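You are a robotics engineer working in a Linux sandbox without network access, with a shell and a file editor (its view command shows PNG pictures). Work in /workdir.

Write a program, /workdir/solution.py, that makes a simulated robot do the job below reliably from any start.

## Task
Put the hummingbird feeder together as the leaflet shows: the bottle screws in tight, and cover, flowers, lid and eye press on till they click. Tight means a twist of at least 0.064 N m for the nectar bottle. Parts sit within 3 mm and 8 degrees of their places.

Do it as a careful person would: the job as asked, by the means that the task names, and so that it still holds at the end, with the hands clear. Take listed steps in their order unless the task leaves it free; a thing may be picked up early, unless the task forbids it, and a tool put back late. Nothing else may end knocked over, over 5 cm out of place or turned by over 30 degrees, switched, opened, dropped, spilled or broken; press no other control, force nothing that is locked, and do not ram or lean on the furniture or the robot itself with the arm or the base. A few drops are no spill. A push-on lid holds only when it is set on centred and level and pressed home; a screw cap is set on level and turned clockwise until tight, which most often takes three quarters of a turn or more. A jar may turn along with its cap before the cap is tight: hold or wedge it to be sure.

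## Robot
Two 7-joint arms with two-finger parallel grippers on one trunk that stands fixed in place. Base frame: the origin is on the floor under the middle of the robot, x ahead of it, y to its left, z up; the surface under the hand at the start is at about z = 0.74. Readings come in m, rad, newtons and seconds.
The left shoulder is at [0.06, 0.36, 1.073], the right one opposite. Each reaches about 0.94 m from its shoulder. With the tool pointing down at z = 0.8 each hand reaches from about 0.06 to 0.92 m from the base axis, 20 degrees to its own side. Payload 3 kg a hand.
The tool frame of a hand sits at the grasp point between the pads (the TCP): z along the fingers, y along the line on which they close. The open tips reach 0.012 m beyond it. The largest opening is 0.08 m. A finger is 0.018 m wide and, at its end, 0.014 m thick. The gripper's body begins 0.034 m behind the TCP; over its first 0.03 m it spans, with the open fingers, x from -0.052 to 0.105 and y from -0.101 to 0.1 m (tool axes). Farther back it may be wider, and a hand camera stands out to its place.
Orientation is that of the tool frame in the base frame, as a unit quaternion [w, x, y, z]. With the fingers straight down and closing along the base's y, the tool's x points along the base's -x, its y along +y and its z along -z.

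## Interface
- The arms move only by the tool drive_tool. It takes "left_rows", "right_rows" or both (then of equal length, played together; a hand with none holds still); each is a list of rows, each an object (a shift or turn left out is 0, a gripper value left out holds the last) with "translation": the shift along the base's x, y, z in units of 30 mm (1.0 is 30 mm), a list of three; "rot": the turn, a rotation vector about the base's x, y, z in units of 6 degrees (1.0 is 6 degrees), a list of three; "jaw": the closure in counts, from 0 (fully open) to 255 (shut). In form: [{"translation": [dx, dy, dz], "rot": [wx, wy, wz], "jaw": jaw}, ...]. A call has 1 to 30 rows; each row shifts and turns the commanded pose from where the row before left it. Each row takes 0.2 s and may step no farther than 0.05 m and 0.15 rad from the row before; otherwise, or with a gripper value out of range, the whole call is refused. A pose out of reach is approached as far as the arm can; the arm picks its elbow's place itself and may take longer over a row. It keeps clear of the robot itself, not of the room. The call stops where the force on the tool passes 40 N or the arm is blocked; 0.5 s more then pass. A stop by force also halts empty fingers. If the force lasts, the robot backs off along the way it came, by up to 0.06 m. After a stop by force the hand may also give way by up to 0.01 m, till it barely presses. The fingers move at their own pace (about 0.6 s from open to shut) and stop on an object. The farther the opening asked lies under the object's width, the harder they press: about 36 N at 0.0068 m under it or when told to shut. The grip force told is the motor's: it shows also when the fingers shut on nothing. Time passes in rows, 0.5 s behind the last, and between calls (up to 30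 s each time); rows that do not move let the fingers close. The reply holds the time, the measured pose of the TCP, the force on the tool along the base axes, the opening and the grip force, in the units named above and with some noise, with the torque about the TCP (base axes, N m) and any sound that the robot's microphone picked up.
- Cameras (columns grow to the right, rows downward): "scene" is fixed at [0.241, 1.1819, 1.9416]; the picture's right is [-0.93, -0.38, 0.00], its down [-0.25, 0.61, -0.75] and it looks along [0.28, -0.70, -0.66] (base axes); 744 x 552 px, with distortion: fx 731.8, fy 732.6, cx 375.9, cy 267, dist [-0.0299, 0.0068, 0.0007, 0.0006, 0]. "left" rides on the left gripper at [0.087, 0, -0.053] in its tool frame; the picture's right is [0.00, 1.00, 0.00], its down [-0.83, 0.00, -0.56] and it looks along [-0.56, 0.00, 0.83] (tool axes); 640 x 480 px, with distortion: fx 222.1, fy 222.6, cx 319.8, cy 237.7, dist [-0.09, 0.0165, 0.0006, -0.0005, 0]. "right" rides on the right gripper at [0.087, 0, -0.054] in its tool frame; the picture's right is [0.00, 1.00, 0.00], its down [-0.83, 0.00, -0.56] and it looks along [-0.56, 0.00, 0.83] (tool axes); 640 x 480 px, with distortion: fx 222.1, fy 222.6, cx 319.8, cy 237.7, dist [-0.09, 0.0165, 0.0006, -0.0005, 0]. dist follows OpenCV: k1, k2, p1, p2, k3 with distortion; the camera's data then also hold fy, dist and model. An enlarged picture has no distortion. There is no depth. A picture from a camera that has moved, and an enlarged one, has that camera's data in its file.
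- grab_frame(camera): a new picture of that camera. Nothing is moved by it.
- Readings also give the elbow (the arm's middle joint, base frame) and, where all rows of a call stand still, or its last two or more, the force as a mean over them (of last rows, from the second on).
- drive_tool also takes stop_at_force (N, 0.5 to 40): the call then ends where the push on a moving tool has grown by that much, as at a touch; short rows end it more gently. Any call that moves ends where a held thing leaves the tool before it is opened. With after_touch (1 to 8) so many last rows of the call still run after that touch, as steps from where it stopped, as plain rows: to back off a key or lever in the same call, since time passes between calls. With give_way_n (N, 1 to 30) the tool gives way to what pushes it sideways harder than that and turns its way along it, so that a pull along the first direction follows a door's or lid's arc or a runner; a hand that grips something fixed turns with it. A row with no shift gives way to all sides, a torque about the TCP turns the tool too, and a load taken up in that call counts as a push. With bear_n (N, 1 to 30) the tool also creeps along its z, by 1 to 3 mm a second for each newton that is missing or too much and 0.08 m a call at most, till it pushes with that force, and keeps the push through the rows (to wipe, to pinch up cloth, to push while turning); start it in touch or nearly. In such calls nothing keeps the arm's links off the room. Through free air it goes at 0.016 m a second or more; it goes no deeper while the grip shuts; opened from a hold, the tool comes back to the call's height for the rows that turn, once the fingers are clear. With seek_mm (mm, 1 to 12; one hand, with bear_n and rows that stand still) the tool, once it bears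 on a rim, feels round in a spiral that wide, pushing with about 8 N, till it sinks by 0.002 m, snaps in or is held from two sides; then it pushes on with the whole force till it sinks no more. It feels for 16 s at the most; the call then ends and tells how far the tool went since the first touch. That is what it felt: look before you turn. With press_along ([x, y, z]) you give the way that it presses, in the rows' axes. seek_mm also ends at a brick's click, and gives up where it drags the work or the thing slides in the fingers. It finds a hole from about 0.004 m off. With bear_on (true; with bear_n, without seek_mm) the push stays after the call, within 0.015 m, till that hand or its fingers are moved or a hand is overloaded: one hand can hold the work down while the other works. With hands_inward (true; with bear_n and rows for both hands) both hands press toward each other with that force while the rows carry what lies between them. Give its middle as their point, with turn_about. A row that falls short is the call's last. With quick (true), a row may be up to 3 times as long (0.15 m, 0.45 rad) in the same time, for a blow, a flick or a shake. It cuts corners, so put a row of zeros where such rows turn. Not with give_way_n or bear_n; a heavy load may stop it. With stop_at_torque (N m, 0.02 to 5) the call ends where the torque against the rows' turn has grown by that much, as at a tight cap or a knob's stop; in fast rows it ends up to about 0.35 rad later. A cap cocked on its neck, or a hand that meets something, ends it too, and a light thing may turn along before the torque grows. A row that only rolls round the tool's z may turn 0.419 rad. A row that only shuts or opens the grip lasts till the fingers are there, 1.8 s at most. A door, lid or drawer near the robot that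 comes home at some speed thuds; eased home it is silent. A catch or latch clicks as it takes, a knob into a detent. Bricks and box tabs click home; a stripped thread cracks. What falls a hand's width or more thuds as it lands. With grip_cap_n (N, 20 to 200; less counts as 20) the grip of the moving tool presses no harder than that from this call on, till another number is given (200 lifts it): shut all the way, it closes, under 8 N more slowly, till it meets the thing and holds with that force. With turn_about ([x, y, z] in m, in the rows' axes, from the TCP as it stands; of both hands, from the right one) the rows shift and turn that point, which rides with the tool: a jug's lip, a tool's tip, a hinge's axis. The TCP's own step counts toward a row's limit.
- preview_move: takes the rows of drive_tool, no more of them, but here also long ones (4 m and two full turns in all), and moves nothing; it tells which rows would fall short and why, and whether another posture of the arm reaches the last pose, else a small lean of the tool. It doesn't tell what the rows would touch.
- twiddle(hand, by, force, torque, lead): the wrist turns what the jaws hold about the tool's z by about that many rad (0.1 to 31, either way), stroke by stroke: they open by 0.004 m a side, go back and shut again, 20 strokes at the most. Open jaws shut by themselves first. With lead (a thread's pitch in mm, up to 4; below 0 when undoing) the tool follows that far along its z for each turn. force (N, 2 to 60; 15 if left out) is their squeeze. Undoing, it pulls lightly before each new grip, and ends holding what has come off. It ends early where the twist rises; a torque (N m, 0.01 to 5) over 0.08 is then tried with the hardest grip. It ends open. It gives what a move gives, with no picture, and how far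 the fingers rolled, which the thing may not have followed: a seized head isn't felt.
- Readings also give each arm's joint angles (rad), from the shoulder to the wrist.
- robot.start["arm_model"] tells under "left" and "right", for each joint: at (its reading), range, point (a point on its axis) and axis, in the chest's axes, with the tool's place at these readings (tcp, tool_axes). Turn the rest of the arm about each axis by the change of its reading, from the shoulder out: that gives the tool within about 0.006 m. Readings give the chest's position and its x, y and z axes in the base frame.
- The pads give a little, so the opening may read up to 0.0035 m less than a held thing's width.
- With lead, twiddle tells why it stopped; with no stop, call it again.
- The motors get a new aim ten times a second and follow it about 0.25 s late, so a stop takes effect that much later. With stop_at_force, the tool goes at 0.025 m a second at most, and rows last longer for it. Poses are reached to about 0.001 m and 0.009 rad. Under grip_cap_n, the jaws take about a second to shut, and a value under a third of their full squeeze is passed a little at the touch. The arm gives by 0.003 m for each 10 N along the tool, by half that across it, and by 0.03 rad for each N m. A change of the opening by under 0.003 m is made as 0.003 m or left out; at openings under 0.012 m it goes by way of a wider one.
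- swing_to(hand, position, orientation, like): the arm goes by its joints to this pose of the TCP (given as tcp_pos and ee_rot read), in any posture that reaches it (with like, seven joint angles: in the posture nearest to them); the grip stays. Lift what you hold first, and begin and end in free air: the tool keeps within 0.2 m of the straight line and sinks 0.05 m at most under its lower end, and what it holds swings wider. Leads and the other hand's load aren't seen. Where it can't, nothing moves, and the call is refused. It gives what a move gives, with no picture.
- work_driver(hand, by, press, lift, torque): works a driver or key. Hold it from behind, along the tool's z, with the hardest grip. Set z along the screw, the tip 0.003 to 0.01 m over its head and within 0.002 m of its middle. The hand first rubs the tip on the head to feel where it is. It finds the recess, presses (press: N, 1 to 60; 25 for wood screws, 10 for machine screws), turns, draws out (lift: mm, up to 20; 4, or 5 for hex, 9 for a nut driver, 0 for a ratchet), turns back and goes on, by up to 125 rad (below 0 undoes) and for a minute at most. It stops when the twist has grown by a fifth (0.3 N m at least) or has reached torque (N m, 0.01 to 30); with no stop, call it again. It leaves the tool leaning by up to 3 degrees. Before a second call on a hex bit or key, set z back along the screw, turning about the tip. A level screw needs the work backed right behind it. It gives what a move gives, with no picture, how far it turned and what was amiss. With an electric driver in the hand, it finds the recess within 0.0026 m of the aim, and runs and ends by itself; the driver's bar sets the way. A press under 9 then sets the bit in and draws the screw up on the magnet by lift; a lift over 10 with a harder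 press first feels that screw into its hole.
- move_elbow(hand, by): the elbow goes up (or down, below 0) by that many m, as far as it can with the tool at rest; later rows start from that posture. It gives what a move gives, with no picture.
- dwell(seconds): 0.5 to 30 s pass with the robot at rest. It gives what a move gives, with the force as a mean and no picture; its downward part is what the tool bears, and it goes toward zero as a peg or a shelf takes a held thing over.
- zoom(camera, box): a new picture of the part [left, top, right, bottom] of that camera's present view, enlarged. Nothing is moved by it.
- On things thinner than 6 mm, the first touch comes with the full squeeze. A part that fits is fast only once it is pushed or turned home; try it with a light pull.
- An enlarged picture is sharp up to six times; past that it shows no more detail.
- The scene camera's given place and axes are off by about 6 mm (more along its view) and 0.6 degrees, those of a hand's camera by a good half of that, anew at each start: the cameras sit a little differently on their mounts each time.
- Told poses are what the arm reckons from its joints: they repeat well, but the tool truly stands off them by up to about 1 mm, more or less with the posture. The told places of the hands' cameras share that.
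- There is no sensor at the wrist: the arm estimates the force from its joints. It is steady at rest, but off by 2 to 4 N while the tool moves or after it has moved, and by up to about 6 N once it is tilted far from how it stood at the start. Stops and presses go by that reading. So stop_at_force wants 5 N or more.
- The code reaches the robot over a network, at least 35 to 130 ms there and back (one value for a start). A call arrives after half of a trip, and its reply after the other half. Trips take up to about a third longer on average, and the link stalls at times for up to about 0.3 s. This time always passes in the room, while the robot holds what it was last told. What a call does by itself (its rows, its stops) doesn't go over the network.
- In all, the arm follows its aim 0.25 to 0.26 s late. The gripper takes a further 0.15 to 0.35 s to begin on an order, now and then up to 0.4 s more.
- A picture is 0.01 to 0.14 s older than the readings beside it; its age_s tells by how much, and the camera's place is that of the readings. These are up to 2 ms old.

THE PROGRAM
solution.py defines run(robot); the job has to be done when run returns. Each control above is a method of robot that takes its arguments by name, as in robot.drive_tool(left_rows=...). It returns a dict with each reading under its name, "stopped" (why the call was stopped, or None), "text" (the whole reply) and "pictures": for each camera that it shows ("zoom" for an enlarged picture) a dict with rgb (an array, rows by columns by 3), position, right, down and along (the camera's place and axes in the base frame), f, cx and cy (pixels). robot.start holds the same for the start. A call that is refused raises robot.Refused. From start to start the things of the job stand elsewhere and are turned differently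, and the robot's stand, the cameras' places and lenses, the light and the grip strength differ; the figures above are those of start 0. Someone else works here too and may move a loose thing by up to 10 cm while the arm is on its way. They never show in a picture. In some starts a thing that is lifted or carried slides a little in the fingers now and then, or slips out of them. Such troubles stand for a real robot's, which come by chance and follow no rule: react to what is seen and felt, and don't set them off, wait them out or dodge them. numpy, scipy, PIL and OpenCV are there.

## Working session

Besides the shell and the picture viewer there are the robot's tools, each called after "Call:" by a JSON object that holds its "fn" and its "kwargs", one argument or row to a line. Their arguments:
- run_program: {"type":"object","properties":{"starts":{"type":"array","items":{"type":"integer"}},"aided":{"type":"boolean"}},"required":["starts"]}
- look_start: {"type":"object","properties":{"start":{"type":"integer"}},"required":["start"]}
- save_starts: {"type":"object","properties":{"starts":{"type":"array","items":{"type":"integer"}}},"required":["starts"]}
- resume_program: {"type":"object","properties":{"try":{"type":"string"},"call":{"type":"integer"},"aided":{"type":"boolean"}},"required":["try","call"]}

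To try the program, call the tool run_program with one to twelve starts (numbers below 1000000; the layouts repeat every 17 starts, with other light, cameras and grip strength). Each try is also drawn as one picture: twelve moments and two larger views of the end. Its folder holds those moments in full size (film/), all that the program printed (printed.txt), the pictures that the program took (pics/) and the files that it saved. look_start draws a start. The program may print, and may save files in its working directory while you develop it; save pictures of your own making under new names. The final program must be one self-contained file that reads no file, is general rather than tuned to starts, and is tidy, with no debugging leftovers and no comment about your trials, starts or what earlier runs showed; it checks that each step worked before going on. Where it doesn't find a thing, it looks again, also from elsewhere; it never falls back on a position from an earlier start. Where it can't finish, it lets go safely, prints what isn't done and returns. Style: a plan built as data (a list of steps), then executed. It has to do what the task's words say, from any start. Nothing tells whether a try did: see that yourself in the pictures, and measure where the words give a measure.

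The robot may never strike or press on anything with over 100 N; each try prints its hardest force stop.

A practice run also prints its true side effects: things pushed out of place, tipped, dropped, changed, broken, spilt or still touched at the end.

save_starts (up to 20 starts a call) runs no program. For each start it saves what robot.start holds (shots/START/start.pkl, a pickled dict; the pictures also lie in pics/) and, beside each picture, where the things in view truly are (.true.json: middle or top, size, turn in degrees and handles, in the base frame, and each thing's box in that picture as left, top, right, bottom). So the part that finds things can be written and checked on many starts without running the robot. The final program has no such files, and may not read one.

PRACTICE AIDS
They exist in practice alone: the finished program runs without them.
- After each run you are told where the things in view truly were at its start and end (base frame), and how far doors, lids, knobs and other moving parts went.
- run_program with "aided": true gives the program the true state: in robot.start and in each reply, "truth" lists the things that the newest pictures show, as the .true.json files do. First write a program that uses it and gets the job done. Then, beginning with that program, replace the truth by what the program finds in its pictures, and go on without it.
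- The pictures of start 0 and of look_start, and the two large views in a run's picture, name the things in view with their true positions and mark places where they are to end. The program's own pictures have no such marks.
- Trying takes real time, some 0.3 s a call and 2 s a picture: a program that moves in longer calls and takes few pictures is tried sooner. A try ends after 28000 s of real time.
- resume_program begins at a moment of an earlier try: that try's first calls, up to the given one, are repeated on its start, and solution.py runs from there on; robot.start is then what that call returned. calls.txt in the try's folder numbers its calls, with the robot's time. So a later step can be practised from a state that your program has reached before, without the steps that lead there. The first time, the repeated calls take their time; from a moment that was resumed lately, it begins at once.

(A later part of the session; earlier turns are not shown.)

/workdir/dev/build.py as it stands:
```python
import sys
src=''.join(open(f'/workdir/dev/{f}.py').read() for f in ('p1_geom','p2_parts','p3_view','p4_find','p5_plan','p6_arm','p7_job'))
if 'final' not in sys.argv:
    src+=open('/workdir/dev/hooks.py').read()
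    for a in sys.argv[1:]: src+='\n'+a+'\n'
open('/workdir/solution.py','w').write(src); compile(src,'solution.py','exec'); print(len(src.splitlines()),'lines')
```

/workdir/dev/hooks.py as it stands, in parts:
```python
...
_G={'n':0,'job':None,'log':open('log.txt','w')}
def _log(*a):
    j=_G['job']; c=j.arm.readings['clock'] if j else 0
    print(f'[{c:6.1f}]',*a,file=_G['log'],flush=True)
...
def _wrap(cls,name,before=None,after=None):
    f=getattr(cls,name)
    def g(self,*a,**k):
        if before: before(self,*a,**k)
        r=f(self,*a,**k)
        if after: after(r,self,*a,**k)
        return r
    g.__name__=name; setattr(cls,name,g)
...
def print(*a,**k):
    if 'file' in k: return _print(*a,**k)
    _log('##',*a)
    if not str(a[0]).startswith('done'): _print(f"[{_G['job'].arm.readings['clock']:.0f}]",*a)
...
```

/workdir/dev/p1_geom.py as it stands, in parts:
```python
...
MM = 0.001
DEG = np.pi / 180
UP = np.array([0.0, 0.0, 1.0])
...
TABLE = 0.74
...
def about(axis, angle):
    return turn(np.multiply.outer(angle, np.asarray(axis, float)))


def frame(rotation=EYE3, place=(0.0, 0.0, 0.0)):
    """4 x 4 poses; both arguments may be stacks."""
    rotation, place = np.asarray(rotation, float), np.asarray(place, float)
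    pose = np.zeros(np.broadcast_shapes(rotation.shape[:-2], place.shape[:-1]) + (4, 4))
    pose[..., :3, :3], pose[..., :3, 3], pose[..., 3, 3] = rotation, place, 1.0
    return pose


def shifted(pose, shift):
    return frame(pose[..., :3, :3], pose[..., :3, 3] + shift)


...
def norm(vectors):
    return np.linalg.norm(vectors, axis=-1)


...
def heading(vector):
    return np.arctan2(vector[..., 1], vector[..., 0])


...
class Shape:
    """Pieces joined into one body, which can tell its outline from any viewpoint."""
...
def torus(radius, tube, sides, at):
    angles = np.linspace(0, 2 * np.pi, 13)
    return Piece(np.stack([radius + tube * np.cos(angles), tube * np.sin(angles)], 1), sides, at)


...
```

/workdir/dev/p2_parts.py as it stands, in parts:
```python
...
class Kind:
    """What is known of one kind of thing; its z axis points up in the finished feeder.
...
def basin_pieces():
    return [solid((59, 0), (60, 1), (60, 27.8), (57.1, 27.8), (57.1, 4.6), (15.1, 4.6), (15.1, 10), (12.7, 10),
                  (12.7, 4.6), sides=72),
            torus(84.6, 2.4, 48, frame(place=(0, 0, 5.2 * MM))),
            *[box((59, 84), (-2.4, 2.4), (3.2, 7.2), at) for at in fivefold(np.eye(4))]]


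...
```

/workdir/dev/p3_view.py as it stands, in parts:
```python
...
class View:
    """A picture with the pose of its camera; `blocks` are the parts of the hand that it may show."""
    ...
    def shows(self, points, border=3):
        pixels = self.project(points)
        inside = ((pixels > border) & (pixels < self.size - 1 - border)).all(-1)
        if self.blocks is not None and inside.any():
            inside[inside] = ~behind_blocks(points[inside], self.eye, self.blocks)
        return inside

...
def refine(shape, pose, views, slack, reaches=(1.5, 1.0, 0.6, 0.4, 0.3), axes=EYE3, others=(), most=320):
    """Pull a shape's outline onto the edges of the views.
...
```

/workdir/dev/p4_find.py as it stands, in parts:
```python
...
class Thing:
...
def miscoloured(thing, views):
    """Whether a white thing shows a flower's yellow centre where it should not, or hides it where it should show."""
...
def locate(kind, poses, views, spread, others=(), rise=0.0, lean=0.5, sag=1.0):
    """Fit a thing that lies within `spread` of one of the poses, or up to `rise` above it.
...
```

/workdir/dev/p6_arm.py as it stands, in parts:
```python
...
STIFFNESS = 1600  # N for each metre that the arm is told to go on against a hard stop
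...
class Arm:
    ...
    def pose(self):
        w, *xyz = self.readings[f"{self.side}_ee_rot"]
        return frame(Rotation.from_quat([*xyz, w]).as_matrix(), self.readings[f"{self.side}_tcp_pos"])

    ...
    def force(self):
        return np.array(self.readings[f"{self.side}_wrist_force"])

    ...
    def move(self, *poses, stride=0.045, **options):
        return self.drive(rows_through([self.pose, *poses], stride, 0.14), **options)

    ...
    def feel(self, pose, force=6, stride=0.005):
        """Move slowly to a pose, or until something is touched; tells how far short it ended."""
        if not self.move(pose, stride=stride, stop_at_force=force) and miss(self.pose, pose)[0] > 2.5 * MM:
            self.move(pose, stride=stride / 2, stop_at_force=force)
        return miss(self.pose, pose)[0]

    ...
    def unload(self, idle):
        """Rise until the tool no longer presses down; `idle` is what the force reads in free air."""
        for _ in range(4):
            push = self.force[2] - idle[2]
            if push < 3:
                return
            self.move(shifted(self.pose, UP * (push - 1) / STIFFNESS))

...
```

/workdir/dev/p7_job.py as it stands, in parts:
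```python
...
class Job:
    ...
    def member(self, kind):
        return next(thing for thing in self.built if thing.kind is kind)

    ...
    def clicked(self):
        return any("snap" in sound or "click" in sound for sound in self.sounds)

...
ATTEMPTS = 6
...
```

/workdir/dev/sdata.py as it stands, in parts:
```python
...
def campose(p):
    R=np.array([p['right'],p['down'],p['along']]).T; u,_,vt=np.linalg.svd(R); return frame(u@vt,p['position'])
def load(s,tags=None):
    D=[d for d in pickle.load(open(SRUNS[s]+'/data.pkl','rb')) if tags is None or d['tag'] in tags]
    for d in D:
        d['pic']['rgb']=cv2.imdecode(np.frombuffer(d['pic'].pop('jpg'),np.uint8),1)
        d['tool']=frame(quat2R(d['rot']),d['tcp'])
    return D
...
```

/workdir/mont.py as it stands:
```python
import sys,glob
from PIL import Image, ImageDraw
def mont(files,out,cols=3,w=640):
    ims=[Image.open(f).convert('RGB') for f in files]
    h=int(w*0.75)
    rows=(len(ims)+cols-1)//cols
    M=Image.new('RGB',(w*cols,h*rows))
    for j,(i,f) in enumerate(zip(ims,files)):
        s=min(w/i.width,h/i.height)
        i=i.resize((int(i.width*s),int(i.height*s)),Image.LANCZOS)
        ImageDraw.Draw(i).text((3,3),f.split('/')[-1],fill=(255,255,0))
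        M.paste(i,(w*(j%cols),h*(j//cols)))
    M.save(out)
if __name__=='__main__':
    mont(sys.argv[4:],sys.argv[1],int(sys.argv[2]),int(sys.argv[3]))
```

View /workdir/runs/021_start48/film.png

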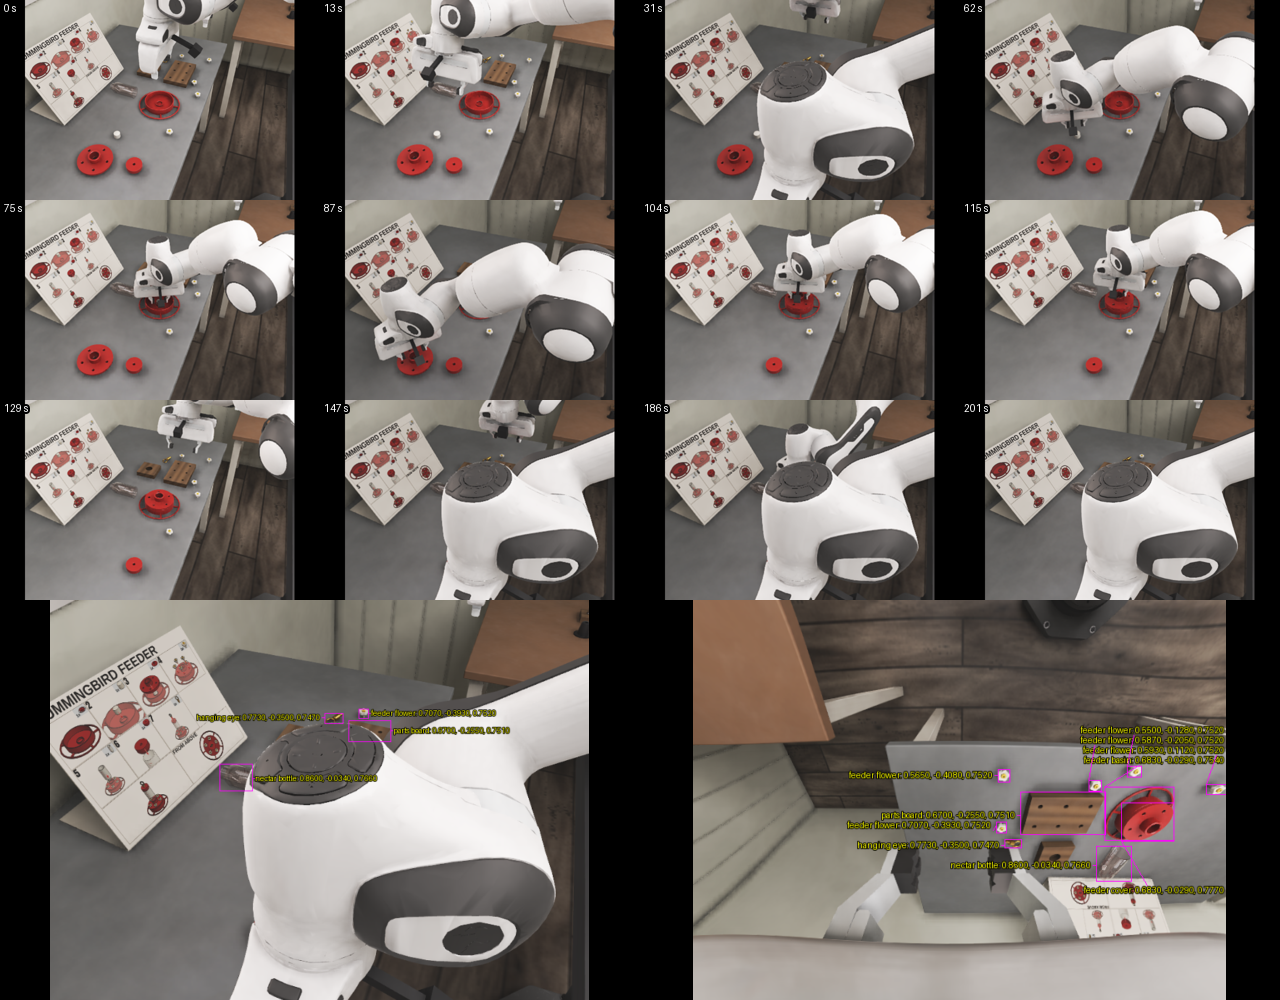

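```bash
cd /workdir/runs/021_start48; python /workdir/mont.py /tmp/a.png 3 560 o001.jpg o002.jpg o003.jpg o005.jpg o007.jpg o008.jpg o009.jpg o010.jpg o011.jpg; sed -n 60,125p calls.txt | cut -c1-170
```

```text
60 80.8 s preview_move
61 84.3 s drive_tool
62 84.5 s zoom
63 85.8 s drive_tool
64 87.0 s drive_tool
65 87.9 s drive_tool
66 88.8 s drive_tool
67 90.6 s drive_tool
68 92.4 s drive_tool
69 96.2 s drive_tool
70 96.4 s zoom
71 96.8 s zoom
72 98.2 s drive_tool
73 99.1 s drive_tool
74 99.9 s drive_tool
75 102.0 s drive_tool
76 103.7 s drive_tool
77 104.8 s drive_tool
78 106.0 s drive_tool
79 106.9 s drive_tool
80 108.2 s drive_tool
81 109.3 s drive_tool
82 109.5 s zoom
83 111.2 s drive_tool
84 112.1 s drive_tool
85 113.0 s drive_tool
86 113.8 s drive_tool
87 115.4 s drive_tool
88 116.7 s drive_tool
89 117.5 s drive_tool
90 118.4 s drive_tool
91 119.3 s drive_tool
92 120.1 s drive_tool
93 121.0 s drive_tool
94 121.1 s zoom
95 121.6 s zoom
96 123.2 s drive_tool
97 124.4 s drive_tool
98 125.3 s drive_tool
99 127.1 s drive_tool
100 129.3 s drive_tool
101 130.4 s dwell
102 130.6 s zoom
103 130.8 s zoom
104 130.9 s zoom
105 133.2 s drive_tool
106 134.4 s dwell
107 134.6 s zoom
108 134.7 s zoom
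109 134.9 s zoom
110 137.2 s drive_tool
111 138.3 s dwell
112 138.5 s zoom
113 138.6 s zoom
114 138.8 s zoom
115 142.7 s drive_tool
116 143.5 s drive_tool
117 147.4 s drive_tool
118 148.6 s dwell
119 148.7 s zoom
120 148.9 s zoom
121 149.0 s zoom
122 151.3 s drive_tool
123 152.5 s dwell
124 152.7 s zoom
125 152.8 s zoom
```

View /tmp/a.png

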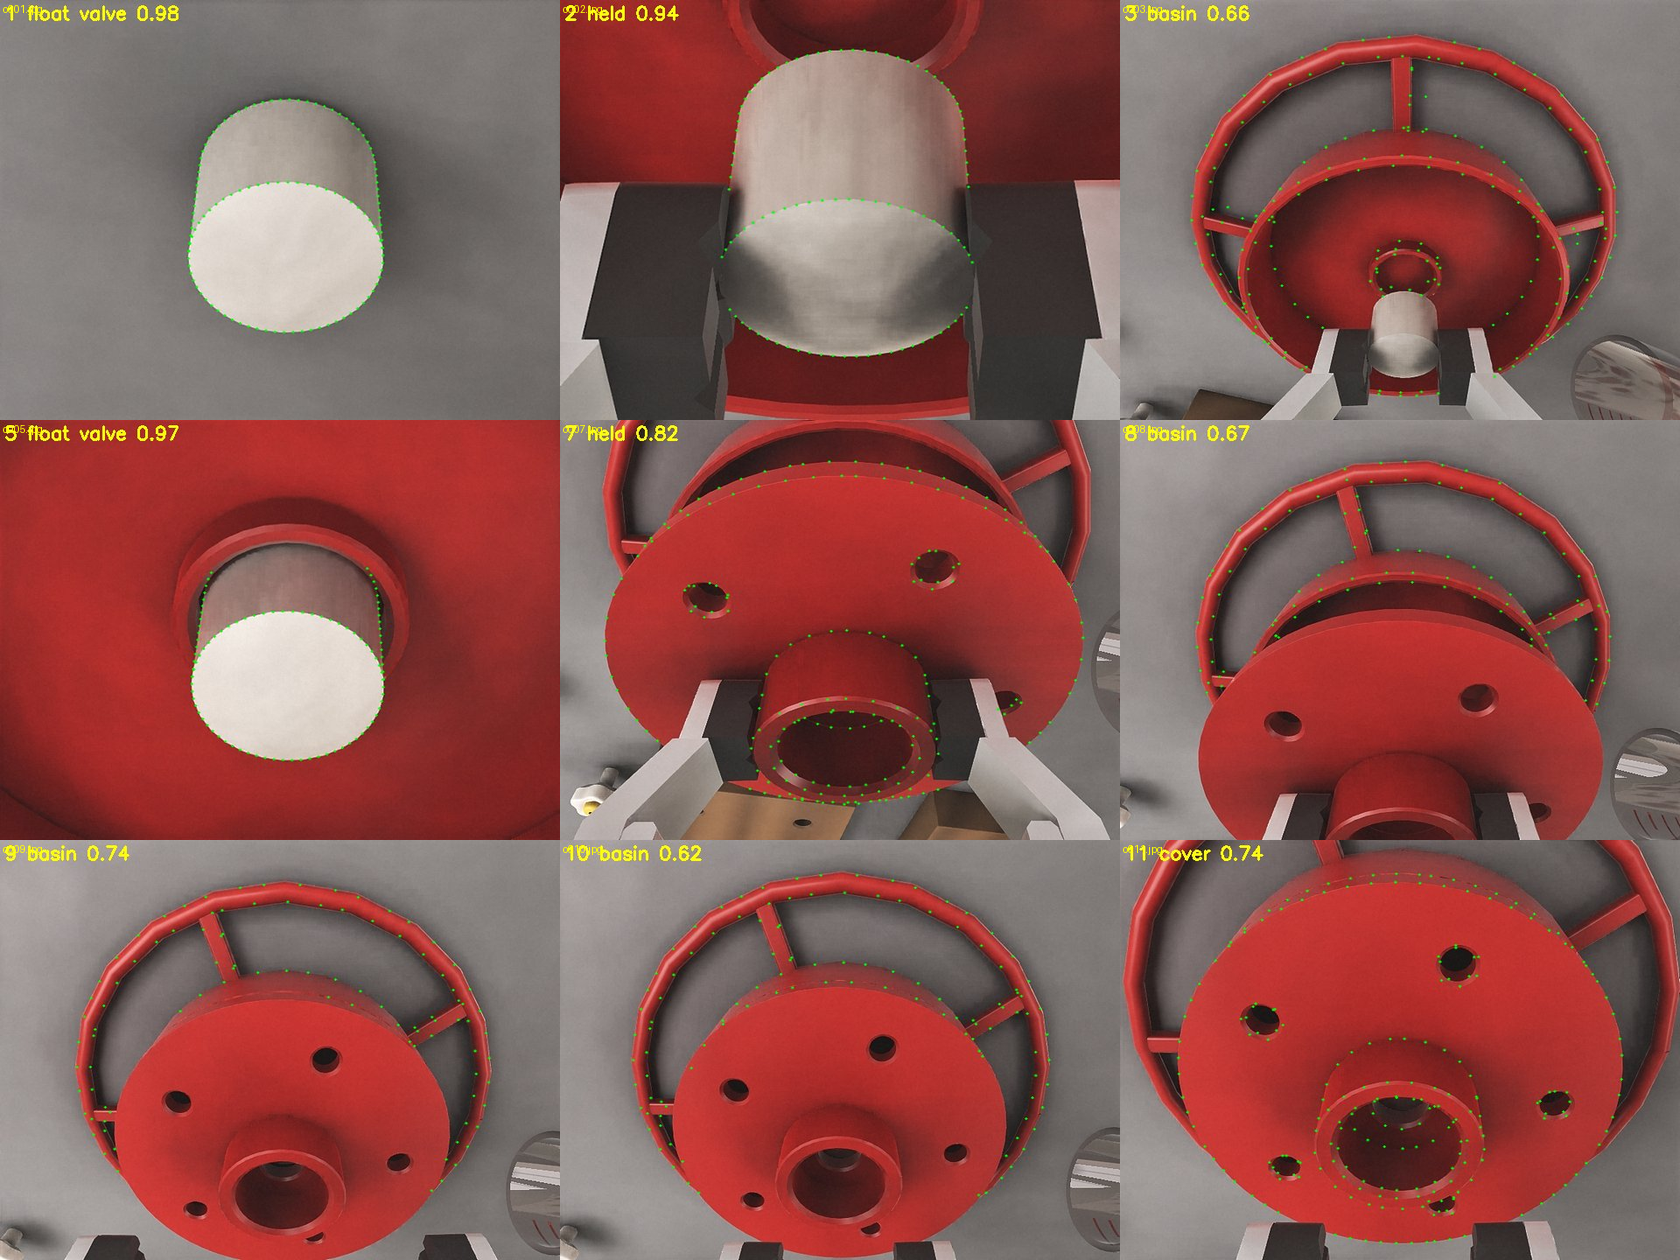

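```bash
cd /workdir/dev; cat dv.py sdata.py g3.py; ls /workdir/runs/021_start48/pics | head -5; cat /workdir/runs/021_start48/pics/$(ls /workdir/runs/021_start48/pics | grep json | tail -1)
```

```text
import sys,time,os
os.chdir('/workdir/dev')
for f in ('p1_geom','p2_parts','p3_view','p4_find','p5_plan','sdata'): exec(compile(open(f+'.py').read(),f+'.py','exec'))
TABLE=0.74
NAMES={'feeder basin':BASIN,'float valve':VALVE,'feeder cover':COVER,'feeder flower':FLOWER,'nectar bottle':BOTTLE,'bottle lid':LID,'hanging eye':EYE,'leaflet':LEAFLET}
def tk(t): return NAMES.get(t['name']) or (LONG_BOARD if t['size'][0]>0.1 else SQUARE_BOARD)
def nearest(T,th):
    c=[(norm((np.array(t['centre'])-th.middle)[:2]),t) for t in T if tk(t) is th.kind]
    return min(c,key=lambda p:p[0])
KN={k.name:k for k in (BASIN,COVER,VALVE,FLOWER,BOTTLE,LID,EYE,LONG_BOARD,SQUARE_BOARD,LEAFLET)}
def crop(v,p,half,things=(),n=320,label='',others=()):
    c=v.project(np.array(p)); h=half*v.scale(np.array(p))
    M=np.array([[2*h/n,0,c[0]-h],[0,2*h/n,c[1]-h]])
    im=cv2.warpAffine(v.rgb,M,(n,n),flags=cv2.WARP_INVERSE_MAP|cv2.INTER_CUBIC)
    for th in things:
        px=trace(th.kind.shape,th.pose,v,260,others)[2]
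        for u in (px-M[:,2])/M[0,0]: cv2.circle(im,(int(u[0]*16),int(u[1]*16)),10,(0,255,0),-1,cv2.LINE_AA,4)
    cv2.putText(im,label,(5,16),0,.5,(255,255,0),1); return im

def layout(L):
    K,lo,hi=pickle.load(open(f'/workdir/dev/known{L}.pkl','rb'))
    return [Thing(KN[n],p,su) for n,p,su in K],lo,hi
import glob,pickle,json
SRUNS={int(r.split('start')[-1]):r for r in glob.glob('/workdir/runs/01[789]_start*')}
def quat2R(q): return Rotation.from_quat([q[1],q[2],q[3],q[0]]).as_matrix()
def campose(p):
    R=np.array([p['right'],p['down'],p['along']]).T; u,_,vt=np.linalg.svd(R); return frame(u@vt,p['position'])
def load(s,tags=None):
    D=[d for d in pickle.load(open(SRUNS[s]+'/data.pkl','rb')) if tags is None or d['tag'] in tags]
    for d in D:
        d['pic']['rgb']=cv2.imdecode(np.frombuffer(d['pic'].pop('jpg'),np.uint8),1)
        d['tool']=frame(quat2R(d['rot']),d['tcp'])
    return D
def truths(s):
    o={}
    for d in pickle.load(open(SRUNS[s]+'/data.pkl','rb')):
        for t in d['truth'] or []: o[(t['name'],tuple(t['centre']))]=t
    return list(o.values())
def montage(ims,cols,w,out='/tmp/a.png'):
    ims=[cv2.resize(im,(w,w*ims[0].shape[0]//ims[0].shape[1]),interpolation=cv2.INTER_AREA) for im in ims]
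    while len(ims)%cols: ims.append(ims[0]*0)
    cv2.imwrite(out,np.vstack([np.hstack(ims[i:i+cols]) for i in range(0,len(ims),cols)])[...,::-1])
def sviews(s,tags=('wide','tile')):
    CAL=pickle.load(open('/workdir/dev/scal.pkl','rb')); V=[]
    for d in load(s,tags):
        v=View(d['pic'],d['tool']@CAL[s,d['hand']],d['tool']@hand_blocks(0.08)[:7]); v.tag=d['tag']; V.append(v)
    return V
def ltruth(s):
    seen={}
    for c in ('scene','left','right'):
        for t in json.load(open(f'/workdir/shots/{s%17}/pics/000_{c}.true.json'))['things']: seen[(t['name'],tuple(t['centre']))]=t
    return list(seen.values())
def alltruth(s):
    T=truths(s)
    for t in ltruth(s):
        if not any(u['name']==t['name'] and norm(np.array(u['centre'])-t['centre'])<0.02 for u in T): T.append(t)
    return T
exec(open('/workdir/dev/dv.py').read())
class OV:
    inset=Overview.inset
def show(tr,th):
    if tr is None: return 'NONE'
    sg=1 if tr.side=='left' else -1; P=Posture(sg,SHOULDER*[1,sg,1],np.array([tr.take,tr.put]))
    t=[np.degrees(angle_between(p[:3,2],-UP))*(1 if p[2,0]>0 else -1) for p in (tr.take,tr.put)]
    return f"{tr.side[0]}{tr.score:.1f}({t[0]:.0f},{t[1]:.0f})"
STEPS=[(VALVE,BASIN,frame(place=(0,0,.0046)),0),(COVER,BASIN,frame(about(UP,36*DEG),(0,0,.020)),72)]+[(FLOWER,COVER,f,72) for f in fivefold(frame(place=(.043,0,.003)))]+[(BOTTLE,COVER,frame(place=(0,0,.0242)),0),(LID,BOTTLE,frame(place=(0,0,.102)),0),(EYE,LID,frame(about(UP,90*DEG),(0,0,.011)),36)]
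for L in [int(a) for a in sys.argv[1:]]:
    t0=time.time(); K,lo,hi=layout(L); O=OV(); O.low,O.high=lo,hi
    b=[k for k in K if k.kind is BASIN][0]; oth=[k for k in K if k is not b]
    sites=building_sites(b,oth,O); s=sites[0]
    out=[f'L{L} site {s[:2].round(2)} {[round(float(norm((s-SHOULDER*[1,g,1])[:2])),2) for g in (1,-1)]}']
    if norm((s-b.middle)[:2])>0.006:
        T=Planner(b,Relief(oth)).transfers(frame(b.pose[:3,:3],s),0); out.append('basin '+show(T[0] if T else None,b)); b.pose=T[0].goal if T else frame(b.pose[:3,:3],s)
    done={BASIN:b}; mounted=[b]
    for kind,onto,seat,per in STEPS:
        goal=done[onto].pose@seat; txt=kind.name.split()[-1][:3]+' '
        c=sorted([k for k in K if k.kind is kind and k not in mounted],key=lambda k:k.tilt+norm(k.middle-b.middle))
        th=c[0]
        for leg in range(4):
            oth=[k for k in K if k is not th]; P=Planner(th,Relief(oth)); T=P.transfers(goal,per)
            if T: txt+=show(T[0],th); th.pose=T[0].goal if per else goal; break
            if not any(np.isfinite(v).any() for _,t in P.takes for v in t.values()): txt+=f'NOGRASP@{th.middle[:2].round(2)}'; th.pose=goal; break
            d=next(detours(P,goal,per,oth,O),None)
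            if d is None: txt+='NODETOUR'; th.pose=goal; break
            th.pose=d.goal; txt+=show(d,th)+f'>{np.degrees(th.tilt):.0f}>'
            if abs(np.degrees(th.tilt)-104)<2: th.pose=resting(kind.shape,turn(unit(swing(th.pose[:3,2],UP))*14*DEG)@th.pose[:3,:3],np.array([*th.middle[:2],TABLE]))
        done[kind]=th; mounted.append(th); out.append(txt)
    print(' | '.join(out),f'{time.time()-t0:.0f}s',flush=True)
000_left.json
000_left.png
000_right.json
000_right.png
000_scene.json
{"position": [0.6618, -0.105, 0.8823], "right": [-0.9515, 0.3077, -0.0043], "down": [0.2526, 0.7889, 0.5603], "along": [0.1757, 0.532, -0.8283], "f": 403.3, "cx": 327.3, "cy": 339.3, "age_s": 0.03}
```

```bash
cd /workdir/dev; cat > h1.py <<'E'
exec(open('/workdir/dev/dv.py').read())
R='/workdir/runs/021_start48/pics/'
fs=sorted(glob.glob(R+'*zoom.json'))
print([os.path.basename(f)[:3] for f in fs])
def rv(f):
    p=json.load(open(f)); p['rgb']=cv2.imread(f[:-4]+'png')[...,::-1].copy(); return View(p,campose(p))
V=[rv(f) for f in fs]
V=[v for v in V if norm(v.eye-[0.687,-0.024,0.75])<0.2 and v.shows(np.array([[.687,-.024,.75]]))[0] and v.focal[0]<700]
print(len(V))
for R0,tube,n,z in ((84.6,2.4,48,5.2),(85,2.4,20,5.2),(85.3,2.4,20,5.2),(85.6,2.4,20,5.2),(85,2.5,20,5),(85,2.5,20,5.5),(85,2.3,20,5)):
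    ps=basin_pieces(); ps[1]=torus(R0,tube,n,frame(place=(0,0,z*MM)))
    k=Kind('b',1,'red',Shape(ps,4),period=72); out=[]
    for v in V:
        f=locate(k,frame(about(UP,np.arange(0,73,6)*DEG),(0.687,-0.024,0.74)),[v],9*MM,lean=0.3,sag=3)
        out.append(f'{f.support:.2f} {np.degrees(heading(f.pose[:3,0]))%72:.1f} {f.pose[2,3]*1000-740:.1f}')
    print(R0,tube,n,z,' | '.join(out))
E
python h1.py
```

```text
['008', '009', '010', '011', '015', '016', '017', '020', '021', '022', '029', '030', '031', '032', '036', '037', '038', '041', '042', '043', '048', '056', '057', '067', '068', '072', '082', '083', '097', '110', '111', '120', '121', '122', '125', '126', '127', '131', '132', '133', '139', '140', '141', '144', '145', '146', '150', '151', '152', '155']
8
84.6 2.4 48 5.2 0.58 44.6 -5.3 | 0.61 44.1 -5.2 | 0.25 9.3 -2.8 | 0.33 44.5 -3.4 | 0.37 42.5 4.0 | 0.36 47.1 2.4 | 0.37 51.9 2.9 | 0.35 43.1 6.3
85 2.4 20 5.2 0.58 44.0 -5.2 | 0.63 44.1 -5.3 | 0.23 56.6 -3.5 | 0.33 44.4 -3.6 | 0.37 47.0 4.0 | 0.38 42.6 2.5 | 0.35 42.1 2.8 | 0.31 46.6 4.2
85.3 2.4 20 5.2 0.55 44.6 -5.1 | 0.59 44.1 -5.4 | 0.23 49.5 -0.6 | 0.28 54.4 -4.1 | 0.36 47.0 3.9 | 0.36 42.6 2.4 | 0.36 42.1 2.9 | 0.34 43.3 6.3
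85.6 2.4 20 5.2 0.52 40.1 -5.1 | 0.57 44.0 -5.4 | 0.21 57.3 -2.1 | 0.29 54.5 -4.3 | 0.32 42.1 3.3 | 0.34 47.1 2.2 | 0.36 51.9 2.8 | 0.34 52.2 4.5
85 2.5 20 5 0.60 40.3 -5.2 | 0.65 44.1 -5.4 | 0.21 57.5 -2.8 | 0.34 56.1 -4.7 | 0.36 39.0 4.0 | 0.39 42.6 2.5 | 0.37 51.8 2.9 | 0.34 43.0 6.1
85 2.5 20 5.5 0.57 40.3 -5.3 | 0.61 44.2 -5.4 | 0.22 57.3 -2.9 | 0.34 44.4 -3.7 | 0.36 38.9 4.0 | 0.37 39.6 2.4 | 0.36 51.8 2.9 | 0.34 43.0 5.9
85 2.3 20 5 0.60 40.2 -5.0 | 0.65 44.2 -5.1 | 0.25 55.7 -3.6 | 0.33 44.3 -3.5 | 0.37 38.9 4.1 | 0.38 42.6 2.6 | 0.36 42.1 2.9 | 0.35 43.0 6.1
```

```bash
cd /workdir/dev; cat > ed.py <<'E'
def sub(f,a,b,n=1):
    p='/workdir/dev/'+f+'.py'; s=open(p).read()
    assert s.count(a)>=1,(f,'missing',a[:60]); assert n==0 or s.count(a)==n,(f,s.count(a),a[:60])
    open(p,'w').write(s.replace(a,b))
E
python - <<'E'
from ed import sub
sub('p2_parts',"torus(84.6, 2.4, 48, frame(place=(0, 0, 5.2 * MM)))","torus(85, 2.5, 20, frame(place=(0, 0, 5 * MM)))")
sub('p4_find',"""    if 20 * DEG < best.tilt < 170 * DEG:
        match = refine(shape, best.pose, views, (2, 2, sag, 3, 3, 3), reaches[1:], others=others)
        if match.support > best.support + 0.03 and not miscoloured(best, views):
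            best = Thing(kind, match.pose, match.support)
    return best
""","""    if miscoloured(best, views):
        return best
    if 20 * DEG < best.tilt < 170 * DEG:
        matches = [refine(shape, best.pose, views, (2, 2, sag, 3, 3, 3), reaches[1:], others=others)]
    else:
        matches = [refine(shape, pose, views, (2, 2, sag / 3, lean / 3, lean / 3, 2), reaches[3:], others=others)
                   for pose in best.pose @ frame(about(UP, np.array([-8, -4, 4, 8]) * DEG)) if kind.period]
    for match in matches:
        if match.support > best.support + 0.01:
            best = Thing(kind, match.pose, match.support)
    return best
""")
sub('p7_job',"""        poses = member.pose @ frame(about(UP, np.arange(0, kind.period + 1, 6) * DEG))
""","""        poses = shifted(member.pose @ frame(about(UP, np.arange(0, kind.period + 1, 6) * DEG)),
                        UP * (TABLE - self.built[0].pose[2, 3]))
""")
sub('p7_job',"""        self.sounds.clear()
        for _ in range(10):""","""        for _ in range(10):""")
sub('p7_job',"""        arm, put = self.arm, plan.put
        for _ in range(5):""","""        arm, put = self.arm, plan.put
        self.sounds.clear()
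        for _ in range(5):""")
sub('p7_job',"""    for attempt in range(ATTEMPTS):
        try:""","""    job.sounds.clear()
    for attempt in range(ATTEMPTS):
        try:""")
sub('p7_job',"""        idle = arm.force
        arm.feel(pose, 8, 0.003)
        for _ in range(16):
            if self.clicked() or arm.force[2] > 35.5:
                break
            push = min(4, 38 - arm.force[2]) / STIFFNESS
            arm.move(frame(pose[:3, :3], (*pose[:2, 3], arm.pose[2, 3] - push)))
        arm.unload(idle)
        arm.move(shifted(pose, UP * 0.03))
""","""        arm.feel(pose, 8, 0.003)
        arm.push(self.clicked)
        arm.move(shifted(pose, UP * 0.03))
""")
sub('p6_arm',"""    def sweep(self, start, end, stride, sweep):""","""    def push(self, enough):
        \"\"\"Press straight down ever harder until `enough()` or the arm's limit, then take the push off again.\"\"\"
        start, pushed = self.pose, np.zeros(3)
        while not enough() and self.force[2] < 35.5 and pushed[2] > -0.04:
            shift = np.array([*0.7 * (start - self.pose)[:2, 3], -min(4, 38 - self.force[2]) / STIFFNESS])
            if not self.move(shifted(self.pose, shift)):
                return
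            pushed += shift
        self.move(shifted(self.pose, -pushed), stride=0.008)

    def sweep(self, start, end, stride, sweep):""")
sub('hooks',"""_wrap(Arm,'calibrate'""","""def _pu(s,e): _G['tr']=[]
_wrap(Arm,'push',_pu,lambda r,s,e:_log('   push',' '.join(_G.pop('tr')),'clicked',e()))
_wrap(Arm,'calibrate'""")
sub('hooks',"""    if control=='zoom':""","""    if 'tr' in _G: _G['tr'].append(f"{self.force[2]:.0f}N/{norm(self.force[:2]):.0f}@{(self.pose[2,3]*1000)%100:.1f}")
    if control=='zoom':""")
sub('hooks',"""        _G['n']+=1;""","""        _pk.dump([dict(jpg=cv2.imencode('.jpg',w.rgb,[1,92])[1],pose=w.pose,blocks=w.blocks,focal=w.focal,centre=w.centre,fit=things[0][1]) for w in views],open(f"v{_G['n']+1:03d}.pkl",'wb'))
        _G['n']+=1;""")
sub('hooks',"(r.get('stopped') or '')[:110].replace('\\n',' ')","(r.get('stopped') or '').split('hand): ')[-1][:45].replace('\\n',' ')")
E
python build.py 'ATTEMPTS=2'
```

```text
1714 lines
```

Call:
{"fn": "run_program", "kwargs": {
  "starts": [48,35],
  "aided": true
}}

```text
start 48: the program ran to its end; ended at 414 s after 310 calls; force stops 0; side effects: none; picture: runs/022_start48/film.png
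truly, at the start (base frame, m): feeder basin middle [0.687, -0.024, 0.754], turned 8.0 degrees; float valve middle [0.771, 0.19, 0.751], turned 117.0 degrees; feeder cover middle [0.788, 0.311, 0.757], turned 114.0 degrees; feeder flower middle [0.565, -0.408, 0.752], turned -100.0 degrees; feeder flower middle [0.707, -0.393, 0.752], turned 14.0 degrees; feeder flower middle [0.593, 0.112, 0.752], turned -8.0 degrees; feeder flower middle [0.587, -0.205, 0.752], turned 32.0 degrees; feeder flower middle [0.55, -0.128, 0.752], turned -119.0 degrees; nectar bottle middle [0.86, -0.034, 0.766], turned -1.0 degrees; bottle lid middle [0.653, 0.288, 0.751], turned 57.0 degrees; hanging eye middle [0.773, -0.35, 0.747], turned 150.0 degrees; parts board middle [0.67, -0.255, 0.751], turned -90.0 degrees; parts board middle [0.82, -0.225, 0.751], turned -90.0 degrees
truly, at the end (base frame, m): feeder basin middle [0.69, -0.025, 0.754], turned 9.0 degrees; float valve middle [0.69, -0.025, 0.755], turned 114.0 degrees; feeder cover middle [0.69, -0.025, 0.777], turned 81.0 degrees; feeder flower middle [0.732, -0.018, 0.775], turned -117.0 degrees; feeder flower middle [0.696, 0.018, 0.775], turned 28.0 degrees; feeder flower middle [0.66, -0.055, 0.775], turned -44.0 degrees; feeder flower middle [0.652, -0.005, 0.775], turned 28.0 degrees; feeder flower middle [0.71, -0.063, 0.775], turned -117.0 degrees; nectar bottle middle [0.86, -0.034, 0.766], turned -1.0 degrees; bottle lid middle [0.653, 0.288, 0.751], turned 57.0 degrees; hanging eye middle [0.773, -0.35, 0.747], turned 150.0 degrees; parts board middle [0.67, -0.255, 0.751], turned -90.0 degrees
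[352] setback: the flower does not sit in its place
[397] setback: the feeder is not where it was
[397] NOT done: press flower 5 into the cover
[397] NOT done: screw the bottle in tight
[397] NOT done: press the lid onto the bottle
[397] NOT done: press the eye into the lid
real 479 cpu 63 sim 413.6

start 35: the program ran to its end; ended at 452 s after 335 calls; force stops 0; side effects: none; picture: runs/022_start35/film.png
truly, at the start (base frame, m): feeder basin middle [0.767, -0.004, 0.754], turned -89.0 degrees; float valve middle [0.608, 0.242, 0.751], turned -70.0 degrees; feeder cover middle [0.774, 0.233, 0.757], turned -5.0 degrees; feeder flower middle [0.757, -0.241, 0.752], turned -13.0 degrees; feeder flower middle [0.633, -0.025, 0.752], turned 101.0 degrees; feeder flower middle [0.626, -0.432, 0.75], turned 173.0 degrees; feeder flower middle [0.828, 0.128, 0.752], turned 137.0 degrees; feeder flower middle [0.555, -0.046, 0.752], turned 129.0 degrees; nectar bottle middle [0.855, -0.079, 0.766], turned 100.0 degrees; bottle lid middle [0.578, 0.093, 0.751], turned -34.0 degrees; hanging eye middle [0.859, -0.314, 0.747], turned -70.0 degrees; parts board middle [0.632, -0.278, 0.751], turned -91.0 degrees; parts board middle [0.893, -0.216, 0.751], turned -79.0 degrees
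truly, at the end (base frame, m): feeder basin middle [0.709, 0.071, 0.754], turned -83.0 degrees; float valve middle [0.709, 0.07, 0.755], turned -90.0 degrees; feeder cover middle [0.709, 0.071, 0.777], turned -13.0 degrees; feeder flower middle [0.681, 0.104, 0.775], turned 4.0 degrees; feeder flower middle [0.751, 0.061, 0.775], turned 149.0 degrees; feeder flower middle [0.731, 0.108, 0.775], turned 150.0 degrees; feeder flower middle [0.669, 0.055, 0.775], turned 5.0 degrees; feeder flower middle [0.712, 0.028, 0.775], turned 147.0 degrees; nectar bottle middle [0.868, -0.149, 0.766], turned -79.0 degrees; bottle lid middle [0.578, 0.093, 0.751], turned -34.0 degrees; hanging eye middle [0.859, -0.314, 0.747], turned -70.0 degrees; parts board middle [0.632, -0.278, 0.751], turned -91.0 degrees
[359] setback: the flower does not sit in its place
[447] setback: the right arm was stopped on its way
[447] NOT done: press flower 5 into the cover
[447] NOT done: screw the bottle in tight
[447] NOT done: press the lid onto the bottle
[447] NOT done: press the eye into the lid
real 536 cpu 89 sim 452.3
```

```bash
cd /workdir/runs; sed -n '14,200p' 022_start48/log.txt | cut -c1-210 | grep -v -e '->' -e unload -e 'settle left'
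```

```text
[  82.5]    #4 locate basin n=13 sup=0.66 d=(0.1 -0.1 -0.9) at=(0.6874 -0.0249 0.7530) tilt=0.1
[  82.5]    #5 locate float valve n=1 sup=0.97 d=(-0.3 0.4 1.5) at=(0.6871 -0.0246 0.7565) tilt=0.2
[  82.5] ## done: set the float valve into the basin's ring
[  82.5] take cover at (0.788 0.311 0.757) tilt 0 left score 9.6 tilts (-0 0) w=0.042 goal (0.687 -0.025 0.759) 0
[  87.8]    #6 locate cover n=1 sup=0.81 d=(-0.8 0.0 0.5) at=(0.7876 0.3115 0.7573) tilt=0.3
[  93.7]    feel short=0.7 (-0.6 0.3 -0.0) F (0.5 0.4 1.5)
[  95.1]    hold (-0.3 -0.0 29.3) gap 0.0416
[  98.8]    #7 held sup=0.81 d=(-0.0 -0.1 0.1) rot=(0.0 0.2 -2.7)
[  98.8]    #8 locate basin n=13 sup=0.67 d=(0.2 -0.5 -0.6) at=(0.6876 -0.0254 0.7533) tilt=0.1
[ 104.5]    feel short=2.9 (0.9 -0.4 2.7) F (-2.5 1.8 5.4)
[ 111.0]    #9 locate basin n=13 sup=0.69 d=(0.8 -0.9 -1.3) at=(0.6884 -0.0263 0.7526) tilt=0.1
[ 117.3]    ! drive_tool left the force on the tool changed by as much as w heard None p (0.6883 -0.0265 0.8076) F (0.1 0.7 1.1) gap 0.0304
[ 118.6]    feel short=3.7 (1.0 -0.5 3.6) F (-0.3 1.8 7.3)
[ 121.2]    ! drive_tool left  heard snap p (0.6893 -0.0265 0.8065) F (-2.7 3.4 17.8) gap 0.0308
[ 122.0]    push 10N/1@7.4 15N/3@7.3 18N/4@6.5 6N/2@6.5 clicked True
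[ 123.1]    #10 locate basin n=13 sup=0.64 d=(0.1 0.2 -1.3) at=(0.6885 -0.0261 0.7526) tilt=0.1
[ 123.1]    #11 locate cover n=1 sup=0.72 d=(-0.6 0.6 2.3) at=(0.6879 -0.0254 0.7775) tilt=0.2
[ 123.1] ## done: press the cover onto the basin
[ 133.8] take flower at (0.565 -0.408 0.751) tilt 0 right score 8.2 tilts (-0 -0) w=0.023 goal (0.731 -0.020 0.762) 0
[ 136.9]    #12 locate flower n=1 sup=0.83 d=(0.5 -1.0 1.1) at=(0.5652 -0.4087 0.7524) tilt=0.3
[ 141.5]    feel short=0.4 (0.2 -0.3 0.1) F (-0.7 -0.5 -0.1)
[ 142.8]    hold (-0.2 0.0 27.6) gap 0.0213
[ 147.2]    #13 held sup=0.78 d=(0.5 -0.0 0.3) rot=(-0.1 -0.4 -0.8)
[ 147.2]    #14 locate cover n=13 sup=0.80 d=(-0.2 0.2 0.8) at=(0.6882 -0.0259 0.7774) tilt=0.2
[ 153.0]    feel short=1.0 (-0.0 -0.1 1.0) F (0.2 1.2 0.8)
[ 158.7]    #15 locate cover n=13 sup=0.80 d=(0.8 0.0 1.1) at=(0.6890 -0.0258 0.7777) tilt=0.2
[ 165.7]    feel short=0.5 (0.0 0.2 0.5) F (0.6 0.2 0.1)
[ 168.2]    ! drive_tool right  heard snap p (0.7319 -0.0194 0.7994) F (-2.1 -0.2 11.2) gap 0.0
[ 169.1]    push 4N/1@0.4 7N/1@0.3 11N/2@99.4 -0N/1@99.5 clicked True
[ 170.1]    #16 locate cover n=13 sup=0.79 d=(-0.4 0.0 0.9) at=(0.6885 -0.0259 0.7775) tilt=0.2
[ 170.1]    #17 locate flower n=1 sup=0.86 d=(-0.1 -0.1 -0.3) at=(0.7310 -0.0195 0.7756) tilt=0.4
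[ 170.1] ## done: press flower 1 into the cover
[ 170.1] take flower at (0.707 -0.393 0.751) tilt 0 right score 8.5 tilts (0 -0) w=0.023 goal (0.696 0.017 0.764) 0
[ 179.6]    #18 locate flower n=1 sup=0.85 d=(-0.1 -1.2 0.8) at=(0.7065 -0.3940 0.7521) tilt=0.1
[ 186.8]    feel short=0.2 (-0.0 0.2 -0.0) F (-0.1 2.0 0.1)
[ 188.0]    hold (-0.2 -0.0 27.2) gap 0.0227
[ 192.1]    #19 held sup=0.78 d=(-0.3 0.0 2.4) rot=(0.0 -0.5 -2.1)
[ 192.1]    #20 locate cover n=13 sup=0.80 d=(0.0 0.6 1.3) at=(0.6886 -0.0253 0.7778) tilt=0.2
[ 197.7]    ! drive_tool right the force on the tool changed by as much as w heard None p (0.6968 0.0173 0.8039) F (1.2 0.4 -1.4) gap 0.0224
[ 200.2]    feel short=0.7 (0.2 -0.0 0.7) F (-0.3 1.0 0.2)
[ 206.0]    #21 locate cover n=13 sup=0.82 d=(0.8 0.4 1.1) at=(0.6895 -0.0249 0.7777) tilt=0.2
[ 210.8]    feel short=0.6 (-0.0 0.3 0.5) F (1.0 0.3 1.3)
[ 213.4]    ! drive_tool right  heard snap p (0.6966 0.0180 0.7993) F (-2.0 -2.8 13.2) gap 0.0
[ 214.3]    push 5N/1@0.4 9N/0@0.3 13N/3@99.3 0N/1@99.6 clicked True
[ 215.3]    #22 locate cover n=13 sup=0.81 d=(-0.5 -0.1 0.8) at=(0.6889 -0.0250 0.7774) tilt=0.2
[ 215.3]    #23 locate flower n=1 sup=0.85 d=(0.0 -0.3 -0.2) at=(0.6959 0.0172 0.7757) tilt=0.3
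[ 215.3] ## done: press flower 2 into the cover
[ 223.9] take flower at (0.587 -0.204 0.753) tilt 0 left score 8.3 tilts (-0 -0) w=0.023 goal (0.651 -0.005 0.764) 0
[ 231.6]    #24 locate flower n=1 sup=0.87 d=(-0.6 -0.4 -1.0) at=(0.5865 -0.2044 0.7518) tilt=0.3
[ 236.7]    feel short=0.4 (0.2 -0.3 0.2) F (-0.3 1.2 1.7)
[ 237.9]    hold (-2.8 0.0 26.9) gap 0.0224
[ 240.8]    #25 held sup=0.81 d=(0.2 -0.0 -0.4) rot=(0.0 -0.4 -4.4)
[ 240.8]    #26 locate cover n=13 sup=0.81 d=(0.1 0.7 1.0) at=(0.6890 -0.0243 0.7775) tilt=0.1
[ 246.4]    feel short=0.9 (-0.3 -0.5 0.6) F (0.1 0.1 1.5)
[ 253.2]    #27 locate cover n=13 sup=0.76 d=(0.2 -0.0 0.7) at=(0.6893 -0.0243 0.7772) tilt=0.1
[ 259.8]    feel short=1.0 (0.5 0.3 0.8) F (0.1 1.4 3.6)
[ 261.6]    ! drive_tool left  heard snap p (0.6519 -0.0047 0.7993) F (-1.8 3.5 10.4) gap 0.0
[ 262.4]    push 7N/2@0.4 10N/4@99.3 2N/1@99.4 clicked True
[ 263.4]    #28 locate cover n=13 sup=0.78 d=(0.1 -0.4 1.0) at=(0.6894 -0.0247 0.7775) tilt=0.2
[ 263.4]    #29 locate flower n=1 sup=0.88 d=(-0.3 -0.1 -0.4) at=(0.6510 -0.0048 0.7755) tilt=0.2
[ 263.4] ## done: press flower 3 into the cover
[ 271.0] take flower at (0.594 0.112 0.752) tilt 0 right score 8.5 tilts (0 -0) w=0.023 goal (0.659 -0.055 0.764) 0
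[ 278.0]    #30 locate flower n=1 sup=0.87 d=(-0.4 -0.4 0.2) at=(0.5936 0.1117 0.7526) tilt=0.1
[ 285.3]    feel short=0.9 (-0.5 0.2 0.7) F (-0.1 0.6 -1.0)
[ 288.5]    hold (-0.3 -0.0 27.0) gap 0.0224
[ 291.2]    #31 held sup=0.77 d=(0.2 0.0 0.2) rot=(0.1 -0.5 0.1)
[ 291.2]    #32 locate cover n=13 sup=0.81 d=(0.4 -1.3 1.2) at=(0.6898 -0.0261 0.7777) tilt=0.1
[ 296.9]    feel short=0.5 (-0.1 0.1 0.5) F (-0.6 2.5 1.5)
[ 302.9]    #33 locate cover n=13 sup=0.78 d=(0.4 1.3 0.9) at=(0.6902 -0.0248 0.7775) tilt=0.2
[ 307.9]    feel short=0.7 (0.2 0.0 0.7) F (0.2 1.1 1.3)
[ 309.6]    ! drive_tool right  heard snap p (0.6603 -0.0549 0.7995) F (0.0 0.3 7.8) gap 0.0
[ 310.5]    push 6N/1@0.4 8N/0@99.5 0N/2@99.6 clicked True
[ 311.5]    #34 locate cover n=13 sup=0.75 d=(-0.5 -1.1 1.2) at=(0.6898 -0.0259 0.7778) tilt=0.1
[ 311.5]    #35 locate flower n=1 sup=0.86 d=(-0.1 -0.2 -0.4) at=(0.6593 -0.0565 0.7758) tilt=0.2
[ 311.5] ## done: press flower 4 into the cover
[ 311.5] take flower at (0.551 -0.127 0.752) tilt 0 right score 8.3 tilts (0 -0) w=0.023 goal (0.709 -0.064 0.764) 0
[ 317.4]    #36 locate flower n=1 sup=0.84 d=(-0.2 -0.9 -0.4) at=(0.5505 -0.1281 0.7520) tilt=0.1
[ 324.7]    feel short=0.8 (-0.3 0.0 -0.7) F (0.4 0.6 0.5)
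[ 325.9]    hold (-0.2 -0.0 26.6) gap 0.0224
[ 328.6]    #37 held sup=0.80 d=(0.0 0.2 -0.4) rot=(0.1 -0.7 -0.4)
[ 328.6]    #38 locate cover n=13 sup=0.82 d=(0.2 0.7 0.6) at=(0.6899 -0.0252 0.7772) tilt=0.1
[ 334.6]    ! drive_tool right the force on the tool changed by as much as w heard None p (0.7093 -0.0632 0.7909) F (-0.7 0.1 0.5) gap 0.0224
[ 334.6]    feel short=1.2 (-0.4 0.2 1.1) F (-0.7 0.1 0.5)
[ 340.2]    #39 locate cover n=13 sup=0.76 d=(-0.1 -0.1 1.3) at=(0.6898 -0.0253 0.7778) tilt=0.1
[ 347.2]    feel short=0.7 (0.1 -0.1 0.7) F (-0.7 0.9 -0.9)
[ 349.8]    ! drive_tool right  heard snap p (0.7068 -0.0649 0.7991) F (-1.9 1.6 9.7) gap 0.0
[ 350.7]    push 4N/2@0.7 7N/2@0.1 10N/2@99.1 0N/2@0.6 clicked True
[ 351.5]    #40 locate cover n=13 sup=0.78 d=(-0.0 0.4 0.5) at=(0.6898 -0.0249 0.7770) tilt=0.1
[ 351.5]    #41 locate flower n=1 sup=0.51 d=(4.1 -3.3 5.3) at=(0.7075 -0.0683 0.7808) tilt=3.2
[ 351.5] ## setback: the flower does not sit in its place
[ 356.2] survey
[ 396.6]   found [('leafle', '(0.969 0.008)', 0, 0.85), ('basin', '(0.690 -0.024)', 0, 0.77), ('float ', '(0.690 -0.024)', 0, 0.97), ('cover', '(0.690 -0.024)', 0, 0.84), ('flower', '(0.733 -0.018)', 0, 0.91), 
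[ 396.6]    #42 locate cover n=13 sup=0.00 d=(-9.0 -9.0 0.0) at=(0.6814 -0.0335 0.7766) tilt=0.0
[ 396.6] ## setback: the feeder is not where it was
[ 396.6] ## NOT done: press flower 5 into the cover
[ 396.6] ## NOT done: screw the bottle in tight
[ 396.6] ## NOT done: press the lid onto the bottle
[ 396.6] ## NOT done: press the eye into the lid
```

```bash
cd /workdir/runs; grep -n -e setback -e take -e '!.*drive_tool' -e 'locate' 022_start35/log.txt | cut -c1-200 | awk 'NR<12 || /setback/ || NR>56'; python /workdir/mont.py /tmp/a.png 3 560 022_start48/o013.jpg 022_start48/o035.jpg 022_start48/o037.jpg 022_start48/o040.jpg 022_start48/o041.jpg $(ls 022_start35/o*.jpg | tail -1)
```

```text
5:[  32.5] take basin at (0.767 -0.003 0.753) tilt 0 right score 9.5 tilts (0 0) w=0.003 goal (0.710 0.070 0.740) 0
6:[  63.2]    #1 locate basin n=1 sup=0.65 d=(0.3 -0.6 -0.4) at=(0.7671 -0.0040 0.7530) tilt=0.1
7:[  63.2]    #2 locate basin n=18 sup=0.67 d=(0.3 -0.7 -0.9) at=(0.7671 -0.0041 0.7530) tilt=0.2
14:[  80.0]    #3 locate basin n=1 sup=0.68 d=(0.0 1.0 -1.0) at=(0.7104 0.0704 0.7532) tilt=0.3
15:[  80.0]    #4 locate basin n=18 sup=0.68 d=(-0.0 0.9 -0.6) at=(0.7104 0.0703 0.7533) tilt=0.4
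17:[  88.3] take float valve at (0.608 0.243 0.752) tilt 0 left score 8.9 tilts (0 0) w=0.0235 goal (0.710 0.070 0.744) 0
18:[  91.9]    #5 locate float valve n=1 sup=0.98 d=(-0.3 -1.2 -0.2) at=(0.6076 0.2422 0.7516) tilt=0.1
22:[  99.7]    #7 locate basin n=13 sup=0.66 d=(-0.4 -0.4 -1.1) at=(0.7100 0.0700 0.7528) tilt=0.2
27:[ 109.8]    #8 locate basin n=13 sup=0.67 d=(0.0 -0.1 -1.4) at=(0.7100 0.0699 0.7525) tilt=0.1
28:[ 109.8]    #9 locate float valve n=1 sup=0.98 d=(-0.2 -0.5 1.1) at=(0.7098 0.0694 0.7556) tilt=0.1
30:[ 109.8] take cover at (0.774 0.235 0.757) tilt 0 left score 9.6 tilts (-0 -0) w=0.042 goal (0.710 0.070 0.759) 0
135:[ 358.6] ## setback: the flower does not sit in its place
137:[ 447.4] ## setback: the right arm was stopped on its way
```

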